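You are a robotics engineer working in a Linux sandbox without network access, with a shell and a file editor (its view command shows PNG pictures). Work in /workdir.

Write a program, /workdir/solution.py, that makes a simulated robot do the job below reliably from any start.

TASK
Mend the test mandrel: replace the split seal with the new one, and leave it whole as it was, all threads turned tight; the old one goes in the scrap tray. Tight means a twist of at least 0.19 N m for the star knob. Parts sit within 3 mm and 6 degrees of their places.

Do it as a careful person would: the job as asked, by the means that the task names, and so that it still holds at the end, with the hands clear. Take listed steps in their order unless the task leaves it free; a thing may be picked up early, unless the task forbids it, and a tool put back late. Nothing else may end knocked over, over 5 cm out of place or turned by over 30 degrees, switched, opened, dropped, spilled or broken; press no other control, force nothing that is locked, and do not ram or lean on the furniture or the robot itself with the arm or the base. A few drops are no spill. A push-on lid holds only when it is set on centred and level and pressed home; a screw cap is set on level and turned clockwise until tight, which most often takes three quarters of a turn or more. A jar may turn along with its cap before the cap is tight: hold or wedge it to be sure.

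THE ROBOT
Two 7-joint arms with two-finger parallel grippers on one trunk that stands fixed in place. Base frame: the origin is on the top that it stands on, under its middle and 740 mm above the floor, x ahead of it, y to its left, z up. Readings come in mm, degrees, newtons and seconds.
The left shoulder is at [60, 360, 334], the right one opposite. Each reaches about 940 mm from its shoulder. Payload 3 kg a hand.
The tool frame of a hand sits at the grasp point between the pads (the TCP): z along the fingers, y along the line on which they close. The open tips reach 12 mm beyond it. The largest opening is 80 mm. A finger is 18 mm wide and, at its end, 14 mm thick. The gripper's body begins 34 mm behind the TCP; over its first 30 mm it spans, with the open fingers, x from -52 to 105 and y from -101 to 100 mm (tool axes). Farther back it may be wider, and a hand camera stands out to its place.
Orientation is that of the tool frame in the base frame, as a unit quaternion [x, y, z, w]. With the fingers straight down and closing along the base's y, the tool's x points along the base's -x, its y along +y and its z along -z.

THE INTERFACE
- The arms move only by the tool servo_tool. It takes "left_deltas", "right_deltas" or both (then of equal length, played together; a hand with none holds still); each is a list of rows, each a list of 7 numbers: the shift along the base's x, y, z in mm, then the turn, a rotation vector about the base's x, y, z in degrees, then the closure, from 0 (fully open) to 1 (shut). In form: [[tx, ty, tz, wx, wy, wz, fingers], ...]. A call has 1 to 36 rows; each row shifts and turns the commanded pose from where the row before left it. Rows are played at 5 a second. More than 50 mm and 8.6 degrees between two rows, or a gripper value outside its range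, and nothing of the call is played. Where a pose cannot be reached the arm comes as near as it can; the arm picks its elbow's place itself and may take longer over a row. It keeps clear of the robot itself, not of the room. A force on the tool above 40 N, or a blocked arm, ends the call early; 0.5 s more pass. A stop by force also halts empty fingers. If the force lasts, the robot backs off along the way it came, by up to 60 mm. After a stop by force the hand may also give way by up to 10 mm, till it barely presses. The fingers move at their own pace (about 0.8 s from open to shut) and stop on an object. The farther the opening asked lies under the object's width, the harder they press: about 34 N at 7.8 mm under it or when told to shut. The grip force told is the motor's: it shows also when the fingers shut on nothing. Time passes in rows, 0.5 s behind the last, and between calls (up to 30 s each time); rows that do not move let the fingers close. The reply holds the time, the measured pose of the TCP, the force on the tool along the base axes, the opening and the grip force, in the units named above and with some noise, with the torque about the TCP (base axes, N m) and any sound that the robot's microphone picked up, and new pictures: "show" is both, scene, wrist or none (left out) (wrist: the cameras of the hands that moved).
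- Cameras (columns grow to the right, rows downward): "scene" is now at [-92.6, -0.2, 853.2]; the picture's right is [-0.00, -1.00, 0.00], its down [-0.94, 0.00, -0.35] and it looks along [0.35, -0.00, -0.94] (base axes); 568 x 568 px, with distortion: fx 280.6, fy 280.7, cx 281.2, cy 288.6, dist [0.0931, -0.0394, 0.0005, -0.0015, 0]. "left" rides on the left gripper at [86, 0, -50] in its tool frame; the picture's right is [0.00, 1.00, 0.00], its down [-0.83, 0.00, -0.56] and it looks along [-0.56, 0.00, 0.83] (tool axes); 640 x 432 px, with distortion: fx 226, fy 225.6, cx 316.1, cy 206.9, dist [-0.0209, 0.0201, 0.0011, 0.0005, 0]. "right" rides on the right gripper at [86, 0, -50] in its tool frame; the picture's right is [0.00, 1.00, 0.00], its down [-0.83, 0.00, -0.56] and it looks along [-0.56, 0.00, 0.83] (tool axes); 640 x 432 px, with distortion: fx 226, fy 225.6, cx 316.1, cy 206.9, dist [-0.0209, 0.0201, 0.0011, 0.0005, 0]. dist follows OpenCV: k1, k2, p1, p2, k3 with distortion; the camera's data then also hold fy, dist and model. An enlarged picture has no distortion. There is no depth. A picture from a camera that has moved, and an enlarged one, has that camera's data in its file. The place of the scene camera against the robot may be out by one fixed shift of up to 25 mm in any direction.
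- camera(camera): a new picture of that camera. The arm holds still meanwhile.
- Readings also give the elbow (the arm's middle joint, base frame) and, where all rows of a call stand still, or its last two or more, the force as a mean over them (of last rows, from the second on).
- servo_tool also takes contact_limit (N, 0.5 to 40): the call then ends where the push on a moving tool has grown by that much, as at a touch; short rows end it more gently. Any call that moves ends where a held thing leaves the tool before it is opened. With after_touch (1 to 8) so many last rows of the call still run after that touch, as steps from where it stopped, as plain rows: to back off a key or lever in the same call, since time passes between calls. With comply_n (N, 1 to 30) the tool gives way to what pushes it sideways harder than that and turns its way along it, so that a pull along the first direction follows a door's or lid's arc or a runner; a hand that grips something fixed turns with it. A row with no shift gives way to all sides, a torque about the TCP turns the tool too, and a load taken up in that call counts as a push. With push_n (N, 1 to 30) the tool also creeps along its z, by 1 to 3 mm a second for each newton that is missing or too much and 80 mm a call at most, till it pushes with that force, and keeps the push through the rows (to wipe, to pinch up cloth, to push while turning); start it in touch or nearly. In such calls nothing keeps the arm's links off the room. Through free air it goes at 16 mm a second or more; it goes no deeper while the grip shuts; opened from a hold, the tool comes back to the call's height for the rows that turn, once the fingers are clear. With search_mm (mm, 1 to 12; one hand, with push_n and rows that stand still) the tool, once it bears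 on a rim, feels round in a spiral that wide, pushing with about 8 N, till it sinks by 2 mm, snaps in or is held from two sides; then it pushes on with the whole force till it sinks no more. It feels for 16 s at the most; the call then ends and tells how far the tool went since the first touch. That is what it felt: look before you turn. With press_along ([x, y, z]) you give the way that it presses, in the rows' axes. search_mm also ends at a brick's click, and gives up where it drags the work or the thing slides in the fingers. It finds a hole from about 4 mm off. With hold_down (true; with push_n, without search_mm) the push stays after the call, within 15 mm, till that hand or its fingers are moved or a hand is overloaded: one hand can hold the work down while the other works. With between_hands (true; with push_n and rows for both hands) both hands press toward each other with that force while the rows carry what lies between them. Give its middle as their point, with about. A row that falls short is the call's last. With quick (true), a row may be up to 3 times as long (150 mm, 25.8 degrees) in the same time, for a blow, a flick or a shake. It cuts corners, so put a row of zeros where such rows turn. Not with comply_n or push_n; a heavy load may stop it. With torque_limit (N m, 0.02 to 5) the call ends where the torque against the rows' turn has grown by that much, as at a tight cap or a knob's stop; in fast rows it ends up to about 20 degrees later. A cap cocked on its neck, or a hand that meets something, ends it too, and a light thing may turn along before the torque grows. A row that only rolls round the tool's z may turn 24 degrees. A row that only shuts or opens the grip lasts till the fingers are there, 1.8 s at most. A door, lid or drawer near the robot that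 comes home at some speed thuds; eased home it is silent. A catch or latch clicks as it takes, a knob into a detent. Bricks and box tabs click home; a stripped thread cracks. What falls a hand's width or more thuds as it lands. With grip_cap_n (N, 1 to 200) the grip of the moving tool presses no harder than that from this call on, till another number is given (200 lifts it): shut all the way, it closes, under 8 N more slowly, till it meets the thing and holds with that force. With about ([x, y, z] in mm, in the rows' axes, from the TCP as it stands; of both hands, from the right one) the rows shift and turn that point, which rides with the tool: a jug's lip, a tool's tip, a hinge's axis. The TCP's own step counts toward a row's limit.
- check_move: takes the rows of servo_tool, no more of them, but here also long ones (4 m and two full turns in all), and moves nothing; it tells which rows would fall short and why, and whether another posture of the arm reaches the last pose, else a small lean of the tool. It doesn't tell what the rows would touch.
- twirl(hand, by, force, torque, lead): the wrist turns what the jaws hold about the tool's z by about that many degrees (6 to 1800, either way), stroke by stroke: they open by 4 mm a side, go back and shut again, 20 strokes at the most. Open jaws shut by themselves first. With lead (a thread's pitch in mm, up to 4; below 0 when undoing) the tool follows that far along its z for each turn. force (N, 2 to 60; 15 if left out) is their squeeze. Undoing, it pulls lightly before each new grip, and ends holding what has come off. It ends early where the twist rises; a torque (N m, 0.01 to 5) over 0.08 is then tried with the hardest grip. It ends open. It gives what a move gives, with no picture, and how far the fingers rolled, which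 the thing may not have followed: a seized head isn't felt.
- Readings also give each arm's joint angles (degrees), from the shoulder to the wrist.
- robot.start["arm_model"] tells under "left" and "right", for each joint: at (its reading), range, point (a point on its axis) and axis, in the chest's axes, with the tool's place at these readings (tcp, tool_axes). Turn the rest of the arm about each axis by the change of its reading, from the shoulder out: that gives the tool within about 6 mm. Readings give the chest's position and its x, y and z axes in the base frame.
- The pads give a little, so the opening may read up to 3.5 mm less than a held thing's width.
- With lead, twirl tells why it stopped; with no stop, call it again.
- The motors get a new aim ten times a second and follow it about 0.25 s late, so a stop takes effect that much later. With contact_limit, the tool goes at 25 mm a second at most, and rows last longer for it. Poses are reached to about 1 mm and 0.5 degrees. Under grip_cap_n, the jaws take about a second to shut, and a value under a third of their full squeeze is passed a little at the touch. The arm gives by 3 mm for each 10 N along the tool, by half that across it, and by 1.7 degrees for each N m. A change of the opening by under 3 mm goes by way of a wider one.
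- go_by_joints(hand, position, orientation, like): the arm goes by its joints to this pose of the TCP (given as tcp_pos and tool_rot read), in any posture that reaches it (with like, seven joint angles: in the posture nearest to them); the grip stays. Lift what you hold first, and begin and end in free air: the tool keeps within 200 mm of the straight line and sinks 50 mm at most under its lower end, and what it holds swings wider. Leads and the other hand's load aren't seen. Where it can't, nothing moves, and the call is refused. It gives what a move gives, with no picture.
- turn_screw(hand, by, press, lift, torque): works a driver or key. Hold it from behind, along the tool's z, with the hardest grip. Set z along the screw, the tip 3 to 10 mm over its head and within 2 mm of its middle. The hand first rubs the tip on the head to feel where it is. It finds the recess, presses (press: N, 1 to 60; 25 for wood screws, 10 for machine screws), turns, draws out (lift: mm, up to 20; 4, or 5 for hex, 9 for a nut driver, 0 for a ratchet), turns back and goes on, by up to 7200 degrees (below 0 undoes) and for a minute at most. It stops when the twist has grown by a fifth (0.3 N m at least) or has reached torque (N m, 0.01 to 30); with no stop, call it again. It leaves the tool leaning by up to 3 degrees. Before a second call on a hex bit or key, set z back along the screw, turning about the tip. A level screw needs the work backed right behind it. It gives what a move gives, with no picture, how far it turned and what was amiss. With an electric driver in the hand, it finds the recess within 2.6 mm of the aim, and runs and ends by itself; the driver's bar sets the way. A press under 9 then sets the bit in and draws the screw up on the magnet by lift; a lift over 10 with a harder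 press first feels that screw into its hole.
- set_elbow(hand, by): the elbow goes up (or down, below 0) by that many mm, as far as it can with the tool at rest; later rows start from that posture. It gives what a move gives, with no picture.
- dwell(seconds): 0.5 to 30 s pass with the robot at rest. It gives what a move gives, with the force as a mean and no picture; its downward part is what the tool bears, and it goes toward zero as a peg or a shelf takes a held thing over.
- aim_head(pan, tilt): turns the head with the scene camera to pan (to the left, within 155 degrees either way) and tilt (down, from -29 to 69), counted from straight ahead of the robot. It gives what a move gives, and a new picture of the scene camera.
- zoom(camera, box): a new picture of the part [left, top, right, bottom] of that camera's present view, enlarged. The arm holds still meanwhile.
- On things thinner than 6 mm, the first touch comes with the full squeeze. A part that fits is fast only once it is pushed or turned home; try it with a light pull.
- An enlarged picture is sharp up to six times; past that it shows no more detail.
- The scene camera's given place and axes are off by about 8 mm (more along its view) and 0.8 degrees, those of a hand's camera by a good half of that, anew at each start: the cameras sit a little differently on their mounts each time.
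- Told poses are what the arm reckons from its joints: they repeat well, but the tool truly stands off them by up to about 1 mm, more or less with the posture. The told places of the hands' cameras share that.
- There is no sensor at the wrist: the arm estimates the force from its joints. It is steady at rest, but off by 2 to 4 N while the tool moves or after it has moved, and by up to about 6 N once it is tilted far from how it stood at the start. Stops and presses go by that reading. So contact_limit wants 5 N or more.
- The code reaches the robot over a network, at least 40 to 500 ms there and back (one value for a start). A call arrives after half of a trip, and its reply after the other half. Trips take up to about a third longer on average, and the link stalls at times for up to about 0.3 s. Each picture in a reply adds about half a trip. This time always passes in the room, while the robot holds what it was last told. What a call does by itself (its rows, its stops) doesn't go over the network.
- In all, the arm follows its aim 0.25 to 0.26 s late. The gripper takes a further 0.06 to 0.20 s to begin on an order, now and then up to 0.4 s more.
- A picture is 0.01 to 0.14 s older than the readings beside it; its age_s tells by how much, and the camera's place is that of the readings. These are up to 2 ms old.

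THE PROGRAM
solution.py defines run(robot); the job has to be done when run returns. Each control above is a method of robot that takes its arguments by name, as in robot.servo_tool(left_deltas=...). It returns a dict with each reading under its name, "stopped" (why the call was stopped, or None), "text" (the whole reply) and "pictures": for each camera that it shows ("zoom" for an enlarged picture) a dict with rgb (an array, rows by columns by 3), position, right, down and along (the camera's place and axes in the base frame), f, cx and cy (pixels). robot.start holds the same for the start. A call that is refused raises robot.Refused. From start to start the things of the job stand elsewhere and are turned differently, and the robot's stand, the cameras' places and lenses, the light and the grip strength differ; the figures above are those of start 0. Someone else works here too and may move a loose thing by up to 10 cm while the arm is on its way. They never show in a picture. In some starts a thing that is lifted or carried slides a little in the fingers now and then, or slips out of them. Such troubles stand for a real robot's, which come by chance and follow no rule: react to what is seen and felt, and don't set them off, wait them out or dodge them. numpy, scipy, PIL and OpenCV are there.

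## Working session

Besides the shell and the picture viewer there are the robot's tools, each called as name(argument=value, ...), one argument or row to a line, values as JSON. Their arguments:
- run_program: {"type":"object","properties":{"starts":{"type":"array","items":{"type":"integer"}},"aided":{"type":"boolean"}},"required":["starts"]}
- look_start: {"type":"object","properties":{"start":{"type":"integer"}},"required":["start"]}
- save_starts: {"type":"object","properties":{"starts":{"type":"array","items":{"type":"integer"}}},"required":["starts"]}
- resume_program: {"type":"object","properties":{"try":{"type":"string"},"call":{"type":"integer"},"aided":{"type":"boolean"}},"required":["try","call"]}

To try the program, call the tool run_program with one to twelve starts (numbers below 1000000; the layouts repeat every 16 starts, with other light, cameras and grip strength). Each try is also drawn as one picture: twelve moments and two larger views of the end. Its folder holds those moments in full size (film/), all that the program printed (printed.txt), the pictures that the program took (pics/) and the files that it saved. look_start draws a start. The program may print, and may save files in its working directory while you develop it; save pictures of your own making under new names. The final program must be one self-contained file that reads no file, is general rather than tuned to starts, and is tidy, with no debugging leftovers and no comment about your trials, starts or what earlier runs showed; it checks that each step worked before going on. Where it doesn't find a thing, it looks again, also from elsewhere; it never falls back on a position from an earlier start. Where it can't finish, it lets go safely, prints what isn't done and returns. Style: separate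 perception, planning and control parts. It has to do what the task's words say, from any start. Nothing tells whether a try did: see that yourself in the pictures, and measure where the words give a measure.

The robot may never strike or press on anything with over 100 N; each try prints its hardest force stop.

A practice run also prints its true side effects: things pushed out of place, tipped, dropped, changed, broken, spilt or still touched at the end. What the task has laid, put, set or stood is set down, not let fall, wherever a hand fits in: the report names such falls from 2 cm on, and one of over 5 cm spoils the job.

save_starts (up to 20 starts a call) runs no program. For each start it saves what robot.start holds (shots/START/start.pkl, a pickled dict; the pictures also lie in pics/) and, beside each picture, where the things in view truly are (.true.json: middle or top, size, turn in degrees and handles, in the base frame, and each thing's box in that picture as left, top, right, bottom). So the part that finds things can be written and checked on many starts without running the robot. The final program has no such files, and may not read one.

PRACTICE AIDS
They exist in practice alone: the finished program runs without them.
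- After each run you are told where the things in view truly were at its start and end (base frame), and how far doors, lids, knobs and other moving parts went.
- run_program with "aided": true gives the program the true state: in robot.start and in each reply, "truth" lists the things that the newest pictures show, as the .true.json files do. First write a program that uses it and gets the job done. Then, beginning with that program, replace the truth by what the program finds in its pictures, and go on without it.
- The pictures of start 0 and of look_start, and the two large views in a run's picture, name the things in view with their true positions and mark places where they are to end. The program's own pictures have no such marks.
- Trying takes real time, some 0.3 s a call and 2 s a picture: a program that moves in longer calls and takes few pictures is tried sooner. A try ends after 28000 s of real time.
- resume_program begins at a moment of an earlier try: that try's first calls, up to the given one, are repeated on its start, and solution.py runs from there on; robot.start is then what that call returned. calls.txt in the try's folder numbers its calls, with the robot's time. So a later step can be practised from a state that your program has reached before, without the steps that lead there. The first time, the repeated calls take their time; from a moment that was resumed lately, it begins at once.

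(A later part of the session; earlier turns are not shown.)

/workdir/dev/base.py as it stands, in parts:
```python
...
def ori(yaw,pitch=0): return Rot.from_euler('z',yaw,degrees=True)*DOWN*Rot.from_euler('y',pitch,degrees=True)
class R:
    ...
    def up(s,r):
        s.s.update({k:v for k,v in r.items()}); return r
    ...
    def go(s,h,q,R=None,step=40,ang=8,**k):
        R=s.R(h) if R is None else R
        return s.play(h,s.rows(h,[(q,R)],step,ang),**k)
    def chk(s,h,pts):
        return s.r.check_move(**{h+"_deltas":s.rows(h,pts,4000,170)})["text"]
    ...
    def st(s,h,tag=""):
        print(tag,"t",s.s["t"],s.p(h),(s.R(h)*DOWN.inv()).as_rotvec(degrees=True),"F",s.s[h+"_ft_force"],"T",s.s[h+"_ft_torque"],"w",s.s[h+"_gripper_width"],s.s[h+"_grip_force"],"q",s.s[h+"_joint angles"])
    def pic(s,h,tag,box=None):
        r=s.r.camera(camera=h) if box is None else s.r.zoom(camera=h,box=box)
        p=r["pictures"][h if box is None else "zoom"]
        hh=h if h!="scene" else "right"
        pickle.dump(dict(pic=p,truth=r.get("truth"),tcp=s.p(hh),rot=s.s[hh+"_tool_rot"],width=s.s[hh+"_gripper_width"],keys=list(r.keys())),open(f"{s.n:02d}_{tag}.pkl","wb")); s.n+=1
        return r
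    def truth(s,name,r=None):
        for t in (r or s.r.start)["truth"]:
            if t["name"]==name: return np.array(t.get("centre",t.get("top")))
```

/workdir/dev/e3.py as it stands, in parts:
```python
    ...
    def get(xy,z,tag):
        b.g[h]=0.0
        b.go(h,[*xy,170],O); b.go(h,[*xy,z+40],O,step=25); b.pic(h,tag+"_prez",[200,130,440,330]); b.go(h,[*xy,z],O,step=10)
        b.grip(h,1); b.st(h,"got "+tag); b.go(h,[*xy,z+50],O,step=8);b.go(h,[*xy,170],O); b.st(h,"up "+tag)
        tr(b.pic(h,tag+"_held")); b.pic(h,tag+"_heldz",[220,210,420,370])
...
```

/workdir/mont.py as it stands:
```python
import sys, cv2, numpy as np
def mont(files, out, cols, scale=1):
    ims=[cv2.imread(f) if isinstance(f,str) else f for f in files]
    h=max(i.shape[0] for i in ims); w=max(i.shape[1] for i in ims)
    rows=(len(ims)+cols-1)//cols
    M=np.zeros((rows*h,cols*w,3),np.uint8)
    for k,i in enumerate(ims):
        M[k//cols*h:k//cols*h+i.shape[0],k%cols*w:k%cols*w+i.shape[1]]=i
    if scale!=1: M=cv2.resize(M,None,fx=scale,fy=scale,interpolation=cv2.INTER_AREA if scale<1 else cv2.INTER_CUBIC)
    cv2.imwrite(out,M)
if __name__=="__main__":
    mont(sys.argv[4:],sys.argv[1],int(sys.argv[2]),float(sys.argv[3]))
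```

View /workdir/pics/m.png

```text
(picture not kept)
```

```bash
cd /workdir; sed 's/ q \[.*//' runs/008_start2/printed.txt | cut -c1-200 | sed -n 33,37p; cat > dev/meas.py <<'E'
import pickle,glob,cv2,numpy as np
from scipy.spatial.transform import Rotation as Rot
from scipy.optimize import least_squares
np.set_printoptions(suppress=True,precision=2)
def load(f): return pickle.load(open(f,'rb'))
def proj(p,X,c=np.zeros(6)):
    R=np.array([p['right'],p['down'],p['along']]).T
    t=p['position']+R@c[:3]; R=R@Rot.from_rotvec(c[3:],degrees=True).as_matrix()
    K=np.array([[p['f'],0,p['cx']],[0,p.get('fy',p['f']),p['cy']],[0,0,1]])
    Y=(np.atleast_2d(X).astype(float)-t)@R
    return cv2.projectPoints(Y,np.zeros(3),np.zeros(3),K,np.array(p.get('dist',np.zeros(5)),float))[0][:,0]
if __name__=="__main__":
    fs=[f for f in sorted(glob.glob('runs/00[678]*/*.pkl'))]
    for f in fs:
        p=load(f)['pic']
        if 'z.pkl' in f: print(f,p['rgb'].shape,p['f'],p['cx'],p['cy'],repr(p['right'].tolist()),p['position'].tolist())
E
python3 dev/meas.py | head -8; python3 - <<'E'
import sys; sys.path.insert(0,'/workdir/dev')
from meas import *
from mont import mont
a=load('runs/008_start2/10_post.pkl')['pic']['rgb'][...,::-1]
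b=cv2.resize(load('runs/006_start2/03_k0z.pkl')['pic']['rgb'][:284,160:480,::-1],None,fx=2,fy=2,interpolation=cv2.INTER_CUBIC)
mont([a,b],'pics/m.png',2)
E
```

```text
knob touch t 352.9 [195.4  79.4 127.3] [ 0.   -0.38 89.92] F [0.8, 0.2, 2.8] T [-0.21, 0.24, 0.17] w 45.2 30.8
    [('seal', [195.0, 80.0, 73.0], 0), ('pressure ring', [334.0, -140.0, 7.0], 0), ('star knob', [195.0, 81.0, 119.0], 3), ('split seal', [264.0, -150.0, 12.0], 0)]
t: 385.1 | stops so far: 1, the hardest at 47 N | fingers rolled: 360.0 | strokes: 3
 t 385.1 [195.2  80.2 126.3] [-0.51 -0.38 89.68] F [-0.8, 0.3, -1.3] T [-0.16, 0.08, 0.07] w 68.3 0.1
    [('seal', [195.0, 80.0, 73.0], 0), ('pressure ring', [334.0, -140.0, 7.0], 0), ('star knob', [195.0, 80.0, 116.0], 0), ('split seal', [264.0, -150.0, 12.0], 0)]
runs/006_start2/03_k0z.pkl (435, 640, 3) 348.7 314.1 197.7 [-0.0027, 1.0, 0.0019] [109.0, 78.6, 201.4]
runs/006_start2/05_k90z.pkl (435, 640, 3) 348.7 314.1 197.7 [-1.0, -0.0001, -0.001] [195.3, -7.4, 200.3]
runs/007_start2/04_heldz.pkl (435, 640, 3) 362.4 313.7 124.4 [-1.0, -0.0062, 0.0008] [195.7, -6.8, 221.2]
runs/008_start2/01_knob_downz.pkl (435, 640, 3) 542.4 310.6 210.4 [-1.0, -0.0019, -0.0078] [299.3, -137.3, 117.7]
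runs/008_start2/02_ring_prez.pkl (435, 640, 3) 488.2 311.6 167.6 [-1.0, -0.0009, -0.0019] [195.7, -6.1, 186.0]
runs/008_start2/04_ring_heldz.pkl (435, 640, 3) 611.5 309.5 -8.4 [-1.0, -0.0015, -0.0029] [195.6, -6.5, 221.3]
runs/008_start2/06_ring_downz.pkl (435, 640, 3) 542.4 310.6 210.4 [-1.0, 0.0021, -0.0047] [320.2, -227.1, 110.3]
runs/008_start2/07_old_prez.pkl (435, 640, 3) 488.2 311.6 167.6 [-1.0, -0.0074, 0.0003] [197.2, -6.8, 170.1]
```

View /workdir/pics/m.png

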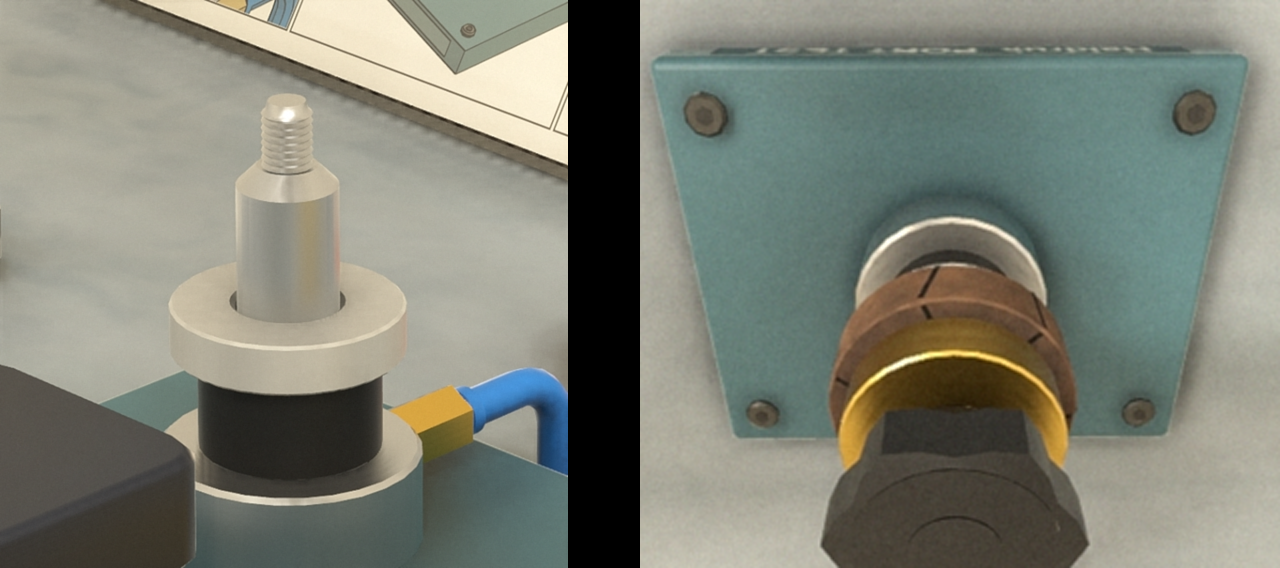

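```bash
cd /workdir; cat > dev/e4.py <<'E'
def run(robot):
    b=R(robot); out={}
    b.go("left",[*b.p("left")[:2],500])
    b.go("right",[*b.p("right")[:2],400]); b.go("right",[220,0,400],ori(90)); b.go("right",[200,30,200],ori(120))
    for az,rad,z in ((0,480,620),(45,430,500),(90,430,500),(135,430,500)):
        a=np.radians(az)
        b.go("left",[60+rad*np.cos(a),360+rad*np.sin(a),z],ori(az)); b.st("left")
        for x in (-10,35,90,150,210,270):
            for y in (130,165,200,240,290,340,420):
                if np.hypot(x-60,y-360)<135 or (x>200 and y<230): continue
                for yaw in (30,60,90,120,150,180,225,270):
                    out[az,x,y,yaw]=b.chk("right",[([x,y,180],ori(yaw)),([x,y,14],ori(yaw))])
    pickle.dump(out,open("reach.pkl","wb"))
E
cat dev/base.py dev/e4.py > solution.py
```

```text
(no output)
```

run_program(
  starts=[12],
  aided=true,
)

```text
start 12: the program ran to its end; ended at 157 s after 712 calls; force stops 3, the hardest at 45 N; side effects: none; picture: runs/009_start12/film.png
truly, at the start (base frame, mm): distance sleeve middle [195.0, -20.0, 45.0], turned -90.0 degrees; backing ring middle [195.0, -20.0, 60.0], turned -90.0 degrees; seal middle [33.0, 200.0, 8.0], turned -113.0 degrees; pressure ring middle [195.0, -20.0, 88.0], turned -90.0 degrees; star knob middle [195.0, -20.0, 109.0], turned -90.0 degrees; split seal middle [195.0, -20.0, 73.0], turned -90.0 degrees; scrap top [195.0, -270.0, 4.0], turned -90.0 degrees; mandrel leaflet middle [470.0, -69.0, 133.0], turned -82.0 degrees; scrap tray middle [195.0, -270.0, 11.0], turned -90.0 degrees
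truly, at the end (base frame, mm): seal middle [33.0, 200.0, 8.0], turned -113.0 degrees; pressure ring middle [195.0, -20.0, 88.0], turned -90.0 degrees; star knob middle [195.0, -20.0, 109.0], turned -90.0 degrees; split seal middle [195.0, -20.0, 73.0], turned -90.0 degrees; seal tray middle [205.0, 220.0, 11.0], turned -90.0 degrees; mandrel leaflet middle [470.0, -69.0, 133.0], turned -82.0 degrees
 t 9.6 [540.4 360.6 620.2] [-0.11  0.11 -0.11] F [-0.4, -1.8, -2.1] T [0.23, -0.1, -0.09] w 80.0 0.1 q [10.5, -8.1, -9.3, 84.6, -1.2, 103.4, 0.9]
STOP stopped in row 10 (left hand): the force on the tool passed its limit at 40 N (the readings are from after the stop); the commanded pose is now the measured one
 t 47.2 [394.  610.4 522.1] [ 0.   -0.35 37.81] F [0.0, -2.9, 0.2] T [0.52, 0.05, 0.19] w 80.0 0.2 q [-5.1, -27.8, -23.8, 116.0, -10.8, 89.4, 11.3]
STOP stopped in row 3 (left hand): the force on the tool passed its limit at 45 N (the readings are from after the stop); the commanded pose is now the measured one
 t 83.2 [376.8 614.  521.7] [ 1.29 -0.47 40.24] F [0.1, -0.1, -1.2] T [0.03, 0.08, 0.04] w 80.0 0.0 q [-6.8, -30.1, -23.0, 117.9, -12.4, 89.7, 13.3]
STOP stopped in row 14 (left hand): the force on the tool passed its limit at 40 N (the readings are from after the stop); the commanded pose is now the measured one
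 t 121.7 [-82.4 646.7 505.8] [  0.94  -1.21 109.94] F [0.6, -0.5, -0.8] T [0.06, -0.04, -0.05] w 80.0 0.0 q [-46.7, -63.6, -36.0, 128.8, -33.7, 105.4, 34.6]
```

```bash
cd /workdir; cat > dev/reach.py <<'E'
import pickle,sys
o=pickle.load(open(sys.argv[1]+'/reach.pkl','rb'))
def c(t):
    if t.startswith('every'): return '#'
    k='o' if 'other arm' in t else 'b' if 'body' in t else 'j' if 'joint' in t else '?'
    return k.upper() if 'another posture' in t else k
U=lambda i:sorted({k[i] for k in o})
for az in U(0):
    print('az',az,'   y:',U(2))
    for x in U(1)[::-1]:
        print('%4d'%x,' '.join(''.join(c(o[az,x,y,w]) if (az,x,y,w) in o else ' ' for w in U(3)) for y in U(2)))
E
python3 dev/reach.py $(ls -d runs/* | tail -1)
```

```text
az 0    y: [130, 165, 200, 240, 290, 340, 420]
 270                            ######## ######## ######## ?ooooooo
 210                            bb####b# bob###bb oooooooo oooooooo
 150 ######## ######## bo###boo oooooooo                           
  90 ######## o####oOb oOOOoooo                                    
  35 bbbbbbBb ####boOb oOOooooo                                    
 -10 bbbbbbbb BBBBbbbb oOOobooo oooooooo                           
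az 45    y: [130, 165, 200, 240, 290, 340, 420]
 270                            ######## ######## ######## o?ooooo?
 210                            bb####b# ooo###bb oooooooo oooooooo
 150 ######## ######## oo###ooo oooooooo                           
  90 ######## o###OoOb oOOOoooo                                    
  35 bbbbbbBb OO#OboOo oOOooooo                                    
 -10 bbbbbbbb BBBBbbbb oOOobooo oooooooo                           
az 90    y: [130, 165, 200, 240, 290, 340, 420]
 270                            ######## ######## ######## ooooooo?
 210                            bb####b# oooO##bb oooooooo oooooooo
 150 ######## ######## oo###ooo oooooooo                           
  90 ######## o###OoOb oOOOoooo                                    
  35 bbbbbbBb ###OboOb oOOooooo                                    
 -10 bbbbbbbb BBBBbbbb oOOobooo oooooooo                           
az 135    y: [130, 165, 200, 240, 290, 340, 420]
 270                            ######## O####### OOOOOOOO oooooooo
 210                            ooOOOOoO oooOOOoo oooooooo oooooooo
 150 ######## O####OO# ooOOOooo oooooooo                           
  90 ######## ####OoOb oOOOoooo                                    
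  35 bbbbbbBb ###Obb#b oOOooooo                                    
 -10 bbbbbbbb BBBBbbbb oOOobbbo oooooooo                           
```

```bash
cd /workdir; python3 - <<'E'
import pickle
o=pickle.load(open('runs/009_start12/reach.pkl','rb'))
for k in [(0,35,200,60),(0,35,200,90),(0,35,200,120),(0,90,200,90),(0,35,130,90),(0,35,130,150),(0,35,130,225),(0,-10,165,90),(0,210,340,90),(0,210,340,150),(0,210,340,180),(0,210,290,90),(0,210,240,30),(0,150,240,120)]: print(k,o[k][28:])
E
python3 mont.py pics/m.png 3 0.7 shots/18/pics/000_scene.png shots/12/pics/000_left.png shots/20/pics/000_left.png  shots/24/pics/000_scene.png shots/28/pics/000_right.png runs/009_start12/film/07*.png
```

```text
(0, 35, 200, 60)  row 1, 2 (row 1: the arm would meet the other arm; short by 45.0 mm and 12.0 degrees; another posture of the arm reaches the last pose)
(0, 35, 200, 90)  row 1, 2 (row 1: the arm would meet the other arm; short by 46.0 mm and 6.0 degrees; another posture of the arm reaches the last pose)
(0, 35, 200, 120)  row 1, 2 (row 1: the arm would meet the other arm; short by 46.0 mm and 0.0 degrees; no clear posture reaches the last pose from here; it does with the tool turned by [8.0, -13.0, 0.0] degrees about the base axes)
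(0, 90, 200, 90)  row 1, 2 (row 1: the arm would meet the other arm; short by 23.0 mm and 3.0 degrees; another posture of the arm reaches the last pose)
(0, 35, 130, 90)  row 1, 2 (row 1: the arm would meet the robot's body; short by 67.0 mm and 10.0 degrees; no clear posture reaches the last pose from here; it does with the tool turned by [-11.0, -11.0, 0.0] degrees about the base axes)
(0, 35, 130, 150)  row 1, 2 (row 1: the arm would meet the robot's body; short by 67.0 mm and 11.0 degrees; no clear posture reaches the last pose from here; it does with the tool turned by [-14.0, -4.0, 0.0] degrees about the base axes)
(0, 35, 130, 225)  row 1, 2 (row 1: the arm would meet the robot's body; short by 60.0 mm and 32.0 degrees; another posture of the arm reaches the last pose)
(0, -10, 165, 90)  row 1, 2 (row 1: the arm would meet the robot's body; short by 120.0 mm and 14.0 degrees; another posture of the arm reaches the last pose)
(0, 210, 340, 90)  row 1, 2 (row 1: the arm would meet the other arm; short by 34.0 mm and 3.0 degrees; no clear posture reaches the last pose from here)
(0, 210, 340, 150)  row 1, 2 (row 1: the arm would meet the other arm; short by 34.0 mm and 3.0 degrees; no clear posture reaches the last pose from here; it does with the tool turned by [-4.0, 14.0, 0.0] degrees about the base axes)
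(0, 210, 340, 180)  row 1, 2 (row 1: the arm would meet the other arm; short by 22.0 mm and 4.0 degrees; no clear posture reaches the last pose from here; it does with the tool turned by [0.0, 15.0, 0.0] degrees about the base axes)
(0, 210, 290, 90)  row 2 (row 2: the arm would meet the robot's body; short by 115.0 mm and 0.0 degrees; no clear posture reaches the last pose from here; it does with the tool turned by [21.0, 21.0, 0.0] degrees about the base axes)
(0, 210, 240, 30)  row 2 (row 2: the arm would meet the robot's body; short by 102.0 mm and 0.0 degrees; no clear posture reaches the last pose from here; it does with the tool turned by [-8.0, 13.0, 0.0] degrees about the base axes)
(0, 150, 240, 120)  row 1, 2 (row 1: the arm would meet the other arm; short by 5.0 mm and 0.0 degrees; no clear posture reaches the last pose from here; it does with the tool turned by [4.0, 14.0, 0.0] degrees about the base axes)
```

View /workdir/pics/m.png

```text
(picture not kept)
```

```bash
cd /workdir
cat > dev/e5.py <<'E'
def fk(robot,hand,q):
    m=robot.start["arm_model"][hand]; R=np.eye(3); t=np.zeros(3)
    for a,p,ax,v in zip(m["at"],m["point"],m["axis"],q):
        Q=Rot.from_rotvec(np.array(ax)/np.linalg.norm(ax)*np.radians(v-a)).as_matrix()
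        t=t+R@(np.array(p)-Q@p); R=R@Q
    return t+R@m["tcp"]+robot.start["chest position"], Rot.from_matrix(R@np.array(m["tool_axes"]).T)
def park(b,hand,az):
    s=-1 if hand=="left" else 1
    q=[s*az,0,-s*az,90,0,90,0]; p,R_=fk(b.r,hand,q)
    r=b.up(b.r.go_by_joints(hand=hand,position=p.tolist(),orientation=R_.as_quat().tolist(),like=[float(v) for v in q])); b.st(hand,"park %d %s"%(az,r["stopped"]))
def run(robot):
    b=R(robot); out={}
    b.go("left",[*b.p("left")[:2],500]); b.go("left",[520,360,520])
    b.go("right",[*b.p("right")[:2],400]); b.go("right",[220,0,400],ori(90)); b.go("right",[200,100,190],ori(120))
    def c(t):
        if t.startswith('every'): return '# '
        k='o' if 'other arm' in t else 'b' if 'body' in t else 'j' if 'joint' in t else '?'
        return (k.upper() if 'another posture' in t else k)+t.split("row ")[1][0]
    for x,y in ((33,200),(84,198),(49,157),(60,235),(0,200),(120,230),(170,290),(213,327),(200,370)):
        u=np.array([x-60,y+360.]);W=np.array([x,y])-88*u/np.linalg.norm(u)
        park(b,"left",np.degrees(np.arctan2(W[1]-360,W[0]-60)))
        for pitch in (0,12,-12):
            line=[]
            for yaw in (0,30,60,90,120,150,180,225,270):
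                O=ori(yaw,pitch); z=O.apply([0,0,-1]); g=np.array([x,y,15.])
                t=out[x,y,yaw,pitch]=b.chk("right",[([200,100,190],O),(g+130*z,O),(g+45*z,O),(g,O)]); line.append(c(t))
            print(x,y,"%3d"%pitch," ".join(line))
    pickle.dump(out,open("reach.pkl","wb"))
E
cat dev/base.py dev/e5.py > solution.py
```

```text
(no output)
```

run_program(
  starts=[12],
  aided=true,
)

```text
start 12: the program ran to its end; ended at 71 s after 257 calls; force stops 9, the hardest at 67 N; side effects: none; picture: runs/010_start12/film.png
truly, at the start (base frame, mm): distance sleeve middle [195.0, -20.0, 45.0], turned -90.0 degrees; backing ring middle [195.0, -20.0, 60.0], turned -90.0 degrees; seal middle [33.0, 200.0, 8.0], turned -113.0 degrees; pressure ring middle [195.0, -20.0, 88.0], turned -90.0 degrees; star knob middle [195.0, -20.0, 109.0], turned -90.0 degrees; split seal middle [195.0, -20.0, 73.0], turned -90.0 degrees; scrap top [195.0, -270.0, 4.0], turned -90.0 degrees; mandrel leaflet middle [470.0, -69.0, 133.0], turned -82.0 degrees; scrap tray middle [195.0, -270.0, 11.0], turned -90.0 degrees
truly, at the end (base frame, mm): distance sleeve middle [195.0, -20.0, 45.0], turned -90.0 degrees; backing ring middle [195.0, -20.0, 60.0], turned -90.0 degrees; seal middle [33.0, 200.0, 8.0], turned -113.0 degrees; pressure ring middle [195.0, -20.0, 88.0], turned -90.0 degrees; star knob middle [195.0, -20.0, 109.0], turned -90.0 degrees; split seal middle [195.0, -20.0, 73.0], turned -90.0 degrees; scrap top [195.0, -270.0, 4.0], turned -90.0 degrees; seal tray middle [205.0, 220.0, 11.0], turned -90.0 degrees; mandrel leaflet middle [470.0, -69.0, 133.0], turned -82.0 degrees; scrap tray middle [195.0, -270.0,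 11.0], turned -90.0 degrees
rce on the tool passed its limit at 44 N (the readings are from after the stop); the commanded pose is now the measured one t 32.2 [599.4 374.2 501.1] [-2.86 -1.83  0.11] F [-4.5, 0.1, 1.5] T [0.09, -0.33, -0.23] w 80.0 0.2 q [70.5, -13.2, -65.3, 99.5, -9.3, 84.1, 6.4]
60 235   0 o2 o2 b3 b3 b2 o2 o2 b2 o2
60 235  12 o2 o2 o2 o2 o2 o2 o2 b3 o3
60 235 -12 o2 b2 b3 b3 b3 b2 o2 o2 o2
park -101 stopped (left hand): the force on the tool passed its limit at 57 N (the readings are from after the stop); the commanded pose is now the measured one t 38.8 [600.3 373.4 502.3] [-2.98 -2.75  0.  ] F [-5.9, -2.0, 0.7] T [0.07, -0.26, -0.18] w 80.0 0.2 q [72.5, -15.5, -66.0, 100.1, -11.5, 83.3, 8.1]
0 200   0 b3 b3 #  #  b3 b3 b3 b3 b3
0 200  12 o2 b3 o2 o2 o2 o2 b3 b2 b3
0 200 -12 b2 b2 B2 #  #  b3 o2 o2 o2
park -76 stopped (left hand): the force on the tool passed its limit at 44 N (the readings are from after the stop); the commanded pose is now the measured one t 45.4 [600.  374.4 503.1] [-2.29 -2.29  0.  ] F [-5.6, 1.5, -1.9] T [-0.09, -0.34, -0.07] w 80.0 0.1 q [71.0, -14.0, -65.2, 99.5, -10.6, 83.9, 7.1]
120 230   0 o2 o2 b2 b3 b3 b3 o2 o2 o2
120 230  12 b3 o2 o2 o2 o2 o2 o2 b3 b3
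120 230 -12 o2 o2 b3 b4 b4 b4 b3 o2 o2
park -58 stopped (left hand): the force on the tool passed its limit at 45 N (the readings are from after the stop); the commanded pose is now the measured one t 52.0 [599.  372.7 510.1] [-1.15 -1.15  0.34] F [-2.0, -1.0, -1.7] T [0.29, -0.14, -0.01] w 80.0 0.0 q [65.5, -9.9, -61.5, 97.6, -7.7, 85.9, 5.0]
170 290   0 o2 o2 o2 b2 o2 o2 o2 o2 b2
170 290  12 o3 o2 o2 o2 o2 o2 o2 o2 b3
170 290 -12 o2 o2 o2 b3 b3 b3 b3 o2 o2
park -41 stopped (left hand): the force on the tool passed its limit at 47 N (the readings are from after the stop); the commanded pose is now the measured one t 58.9 [598.8 371.4 519.9] [-0.11 -1.15  0.8 ] F [-6.1, 2.1, -2.1] T [-0.05, -0.27, 0.02] w 80.0 0.0 q [50.1, -6.2, -48.1, 95.9, -4.6, 87.1, 3.1]
213 327   0 o2 o2 o2 o2 b3 b3 o2 o2 o2
213 327  12 b3 b3 o2 o2 o2 o2 o2 o2 b3
213 327 -12 o2 o2 o2 b3 b4 #  #  o2 o2
park -31 stopped (left hand): the force on the tool passed its limit at 46 N (the readings are from after the stop); the commanded pose is now the measured one t 65.7 [598.9 371.7 520.5] [-0.11 -1.37  1.15] F [-5.4, 1.5, 0.2] T [-0.03, -0.48, 0.12] w 80.0 0.1 q [49.9, -6.3, -48.0, 95.9, -4.6, 87.0, 3.3]
200 370   0 o2 o2 o2 o2 o2 o2 o2 o2 o2
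200 370  12 o2 o2 o2 o2 o2 o2 o2 o2 b2
200 370 -12 o2 o2 o2 b2 b3 b4 b4 o2 o2
```

```bash
cd /workdir; sed 's/ F \[.* q / q /' $(ls -d runs/* | tail -1)/printed.txt | head -16
```

```text
park -95 stopped (left hand): the force on the tool passed its limit at 50 N (the readings are from after the stop); the commanded pose is now the measured one t 12.6 [597.9 371.  500. ] [-3.67  0.11  0.11] q [69.0, -10.4, -65.5, 98.3, -5.8, 85.9, 4.4]
33 200   0 o2 b3 #  #  b3 o2 o2 b3 o2
33 200  12 o2 o2 o2 o2 o2 o2 b3 b3 b3
33 200 -12 b2 b2 #  #  #  b3 o2 o2 o2
park -85 stopped (left hand): the force on the tool passed its limit at 61 N (the readings are from after the stop); the commanded pose is now the measured one t 19.0 [599.1 372.3 499.7] [-3.44 -1.15  0.11] q [69.6, -12.1, -65.1, 99.3, -7.7, 84.5, 5.6]
84 198   0 o2 b3 #  #  #  b3 o2 b3 o2
84 198  12 b3 o2 b3 o2 o2 o2 o2 b3 b3
84 198 -12 o2 b3 #  #  #  b4 b3 o2 o2
park -91 stopped (left hand): the force on the tool passed its limit at 67 N (the readings are from after the stop); the commanded pose is now the measured one t 25.7 [600.2 374.4 501.7] [-3.21 -2.87  0.23] q [69.5, -14.3, -64.0, 100.4, -10.1, 82.8, 7.1]
49 157   0 b3 #  #  #  #  #  #  #  b3
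49 157  12 b3 B3 #  #  #  b3 #  #  # 
49 157 -12 B2 B2 #  #  #  #  #  #  o2
park -90 stopped (left hand): the force on the tool passed its limit at 44 N (the readings are from after the stop); the commanded pose is now the measured one t 32.2 [599.4 374.2 501.1] [-2.86 -1.83  0.11] q [70.5, -13.2, -65.3, 99.5, -9.3, 84.1, 6.4]
60 235   0 o2 o2 b3 b3 b2 o2 o2 b2 o2
60 235  12 o2 o2 o2 o2 o2 o2 o2 b3 o3
60 235 -12 o2 b2 b3 b3 b3 b2 o2 o2 o2
```

```bash
cd /workdir
python3 - <<'E'
s=open('/workdir/dev/e5.py').read()
open('/workdir/dev/base.py','a').write(s[:s.index('def run')].replace("90,0,90,0","58,0,122,0"))
E
cat > dev/e6.py <<'E'
def run(robot):
    b=R(robot); h="right"
    m=b.truth("star knob")
    b.go("left",[*b.p("left")[:2],480]); b.go("left",[505,360,620]); b.go("left",[505,360,716],step=15)
    park(b,"left",-70)
    b.go(h,[*b.p(h)[:2],400])
    b.go(h,[300,-60,400],ori(0,34)); r=b.pic(h,"over")
    if m is None: m=b.truth("star knob",r)
    b.go(h,[300,170,400],ori(0,34)); b.pic(h,"over"); b.st(h)
    b.go(h,[220,min(m[1],120),330],ori(30))
    for yaw in (30,210,120):
        b.go(h,[m[0],m[1],165],ori(120)) if yaw==210 else None
        b.go(h,[m[0],m[1],165],ori(yaw)); b.pic(h,"cal",[206,50,426,270]); b.st(h)
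    b.go(h,[m[0],m[1],135],step=15); b.pic(h,"knob",[236,190,396,340])
E
cat dev/base.py dev/e6.py > solution.py
```

```text
(no output)
```

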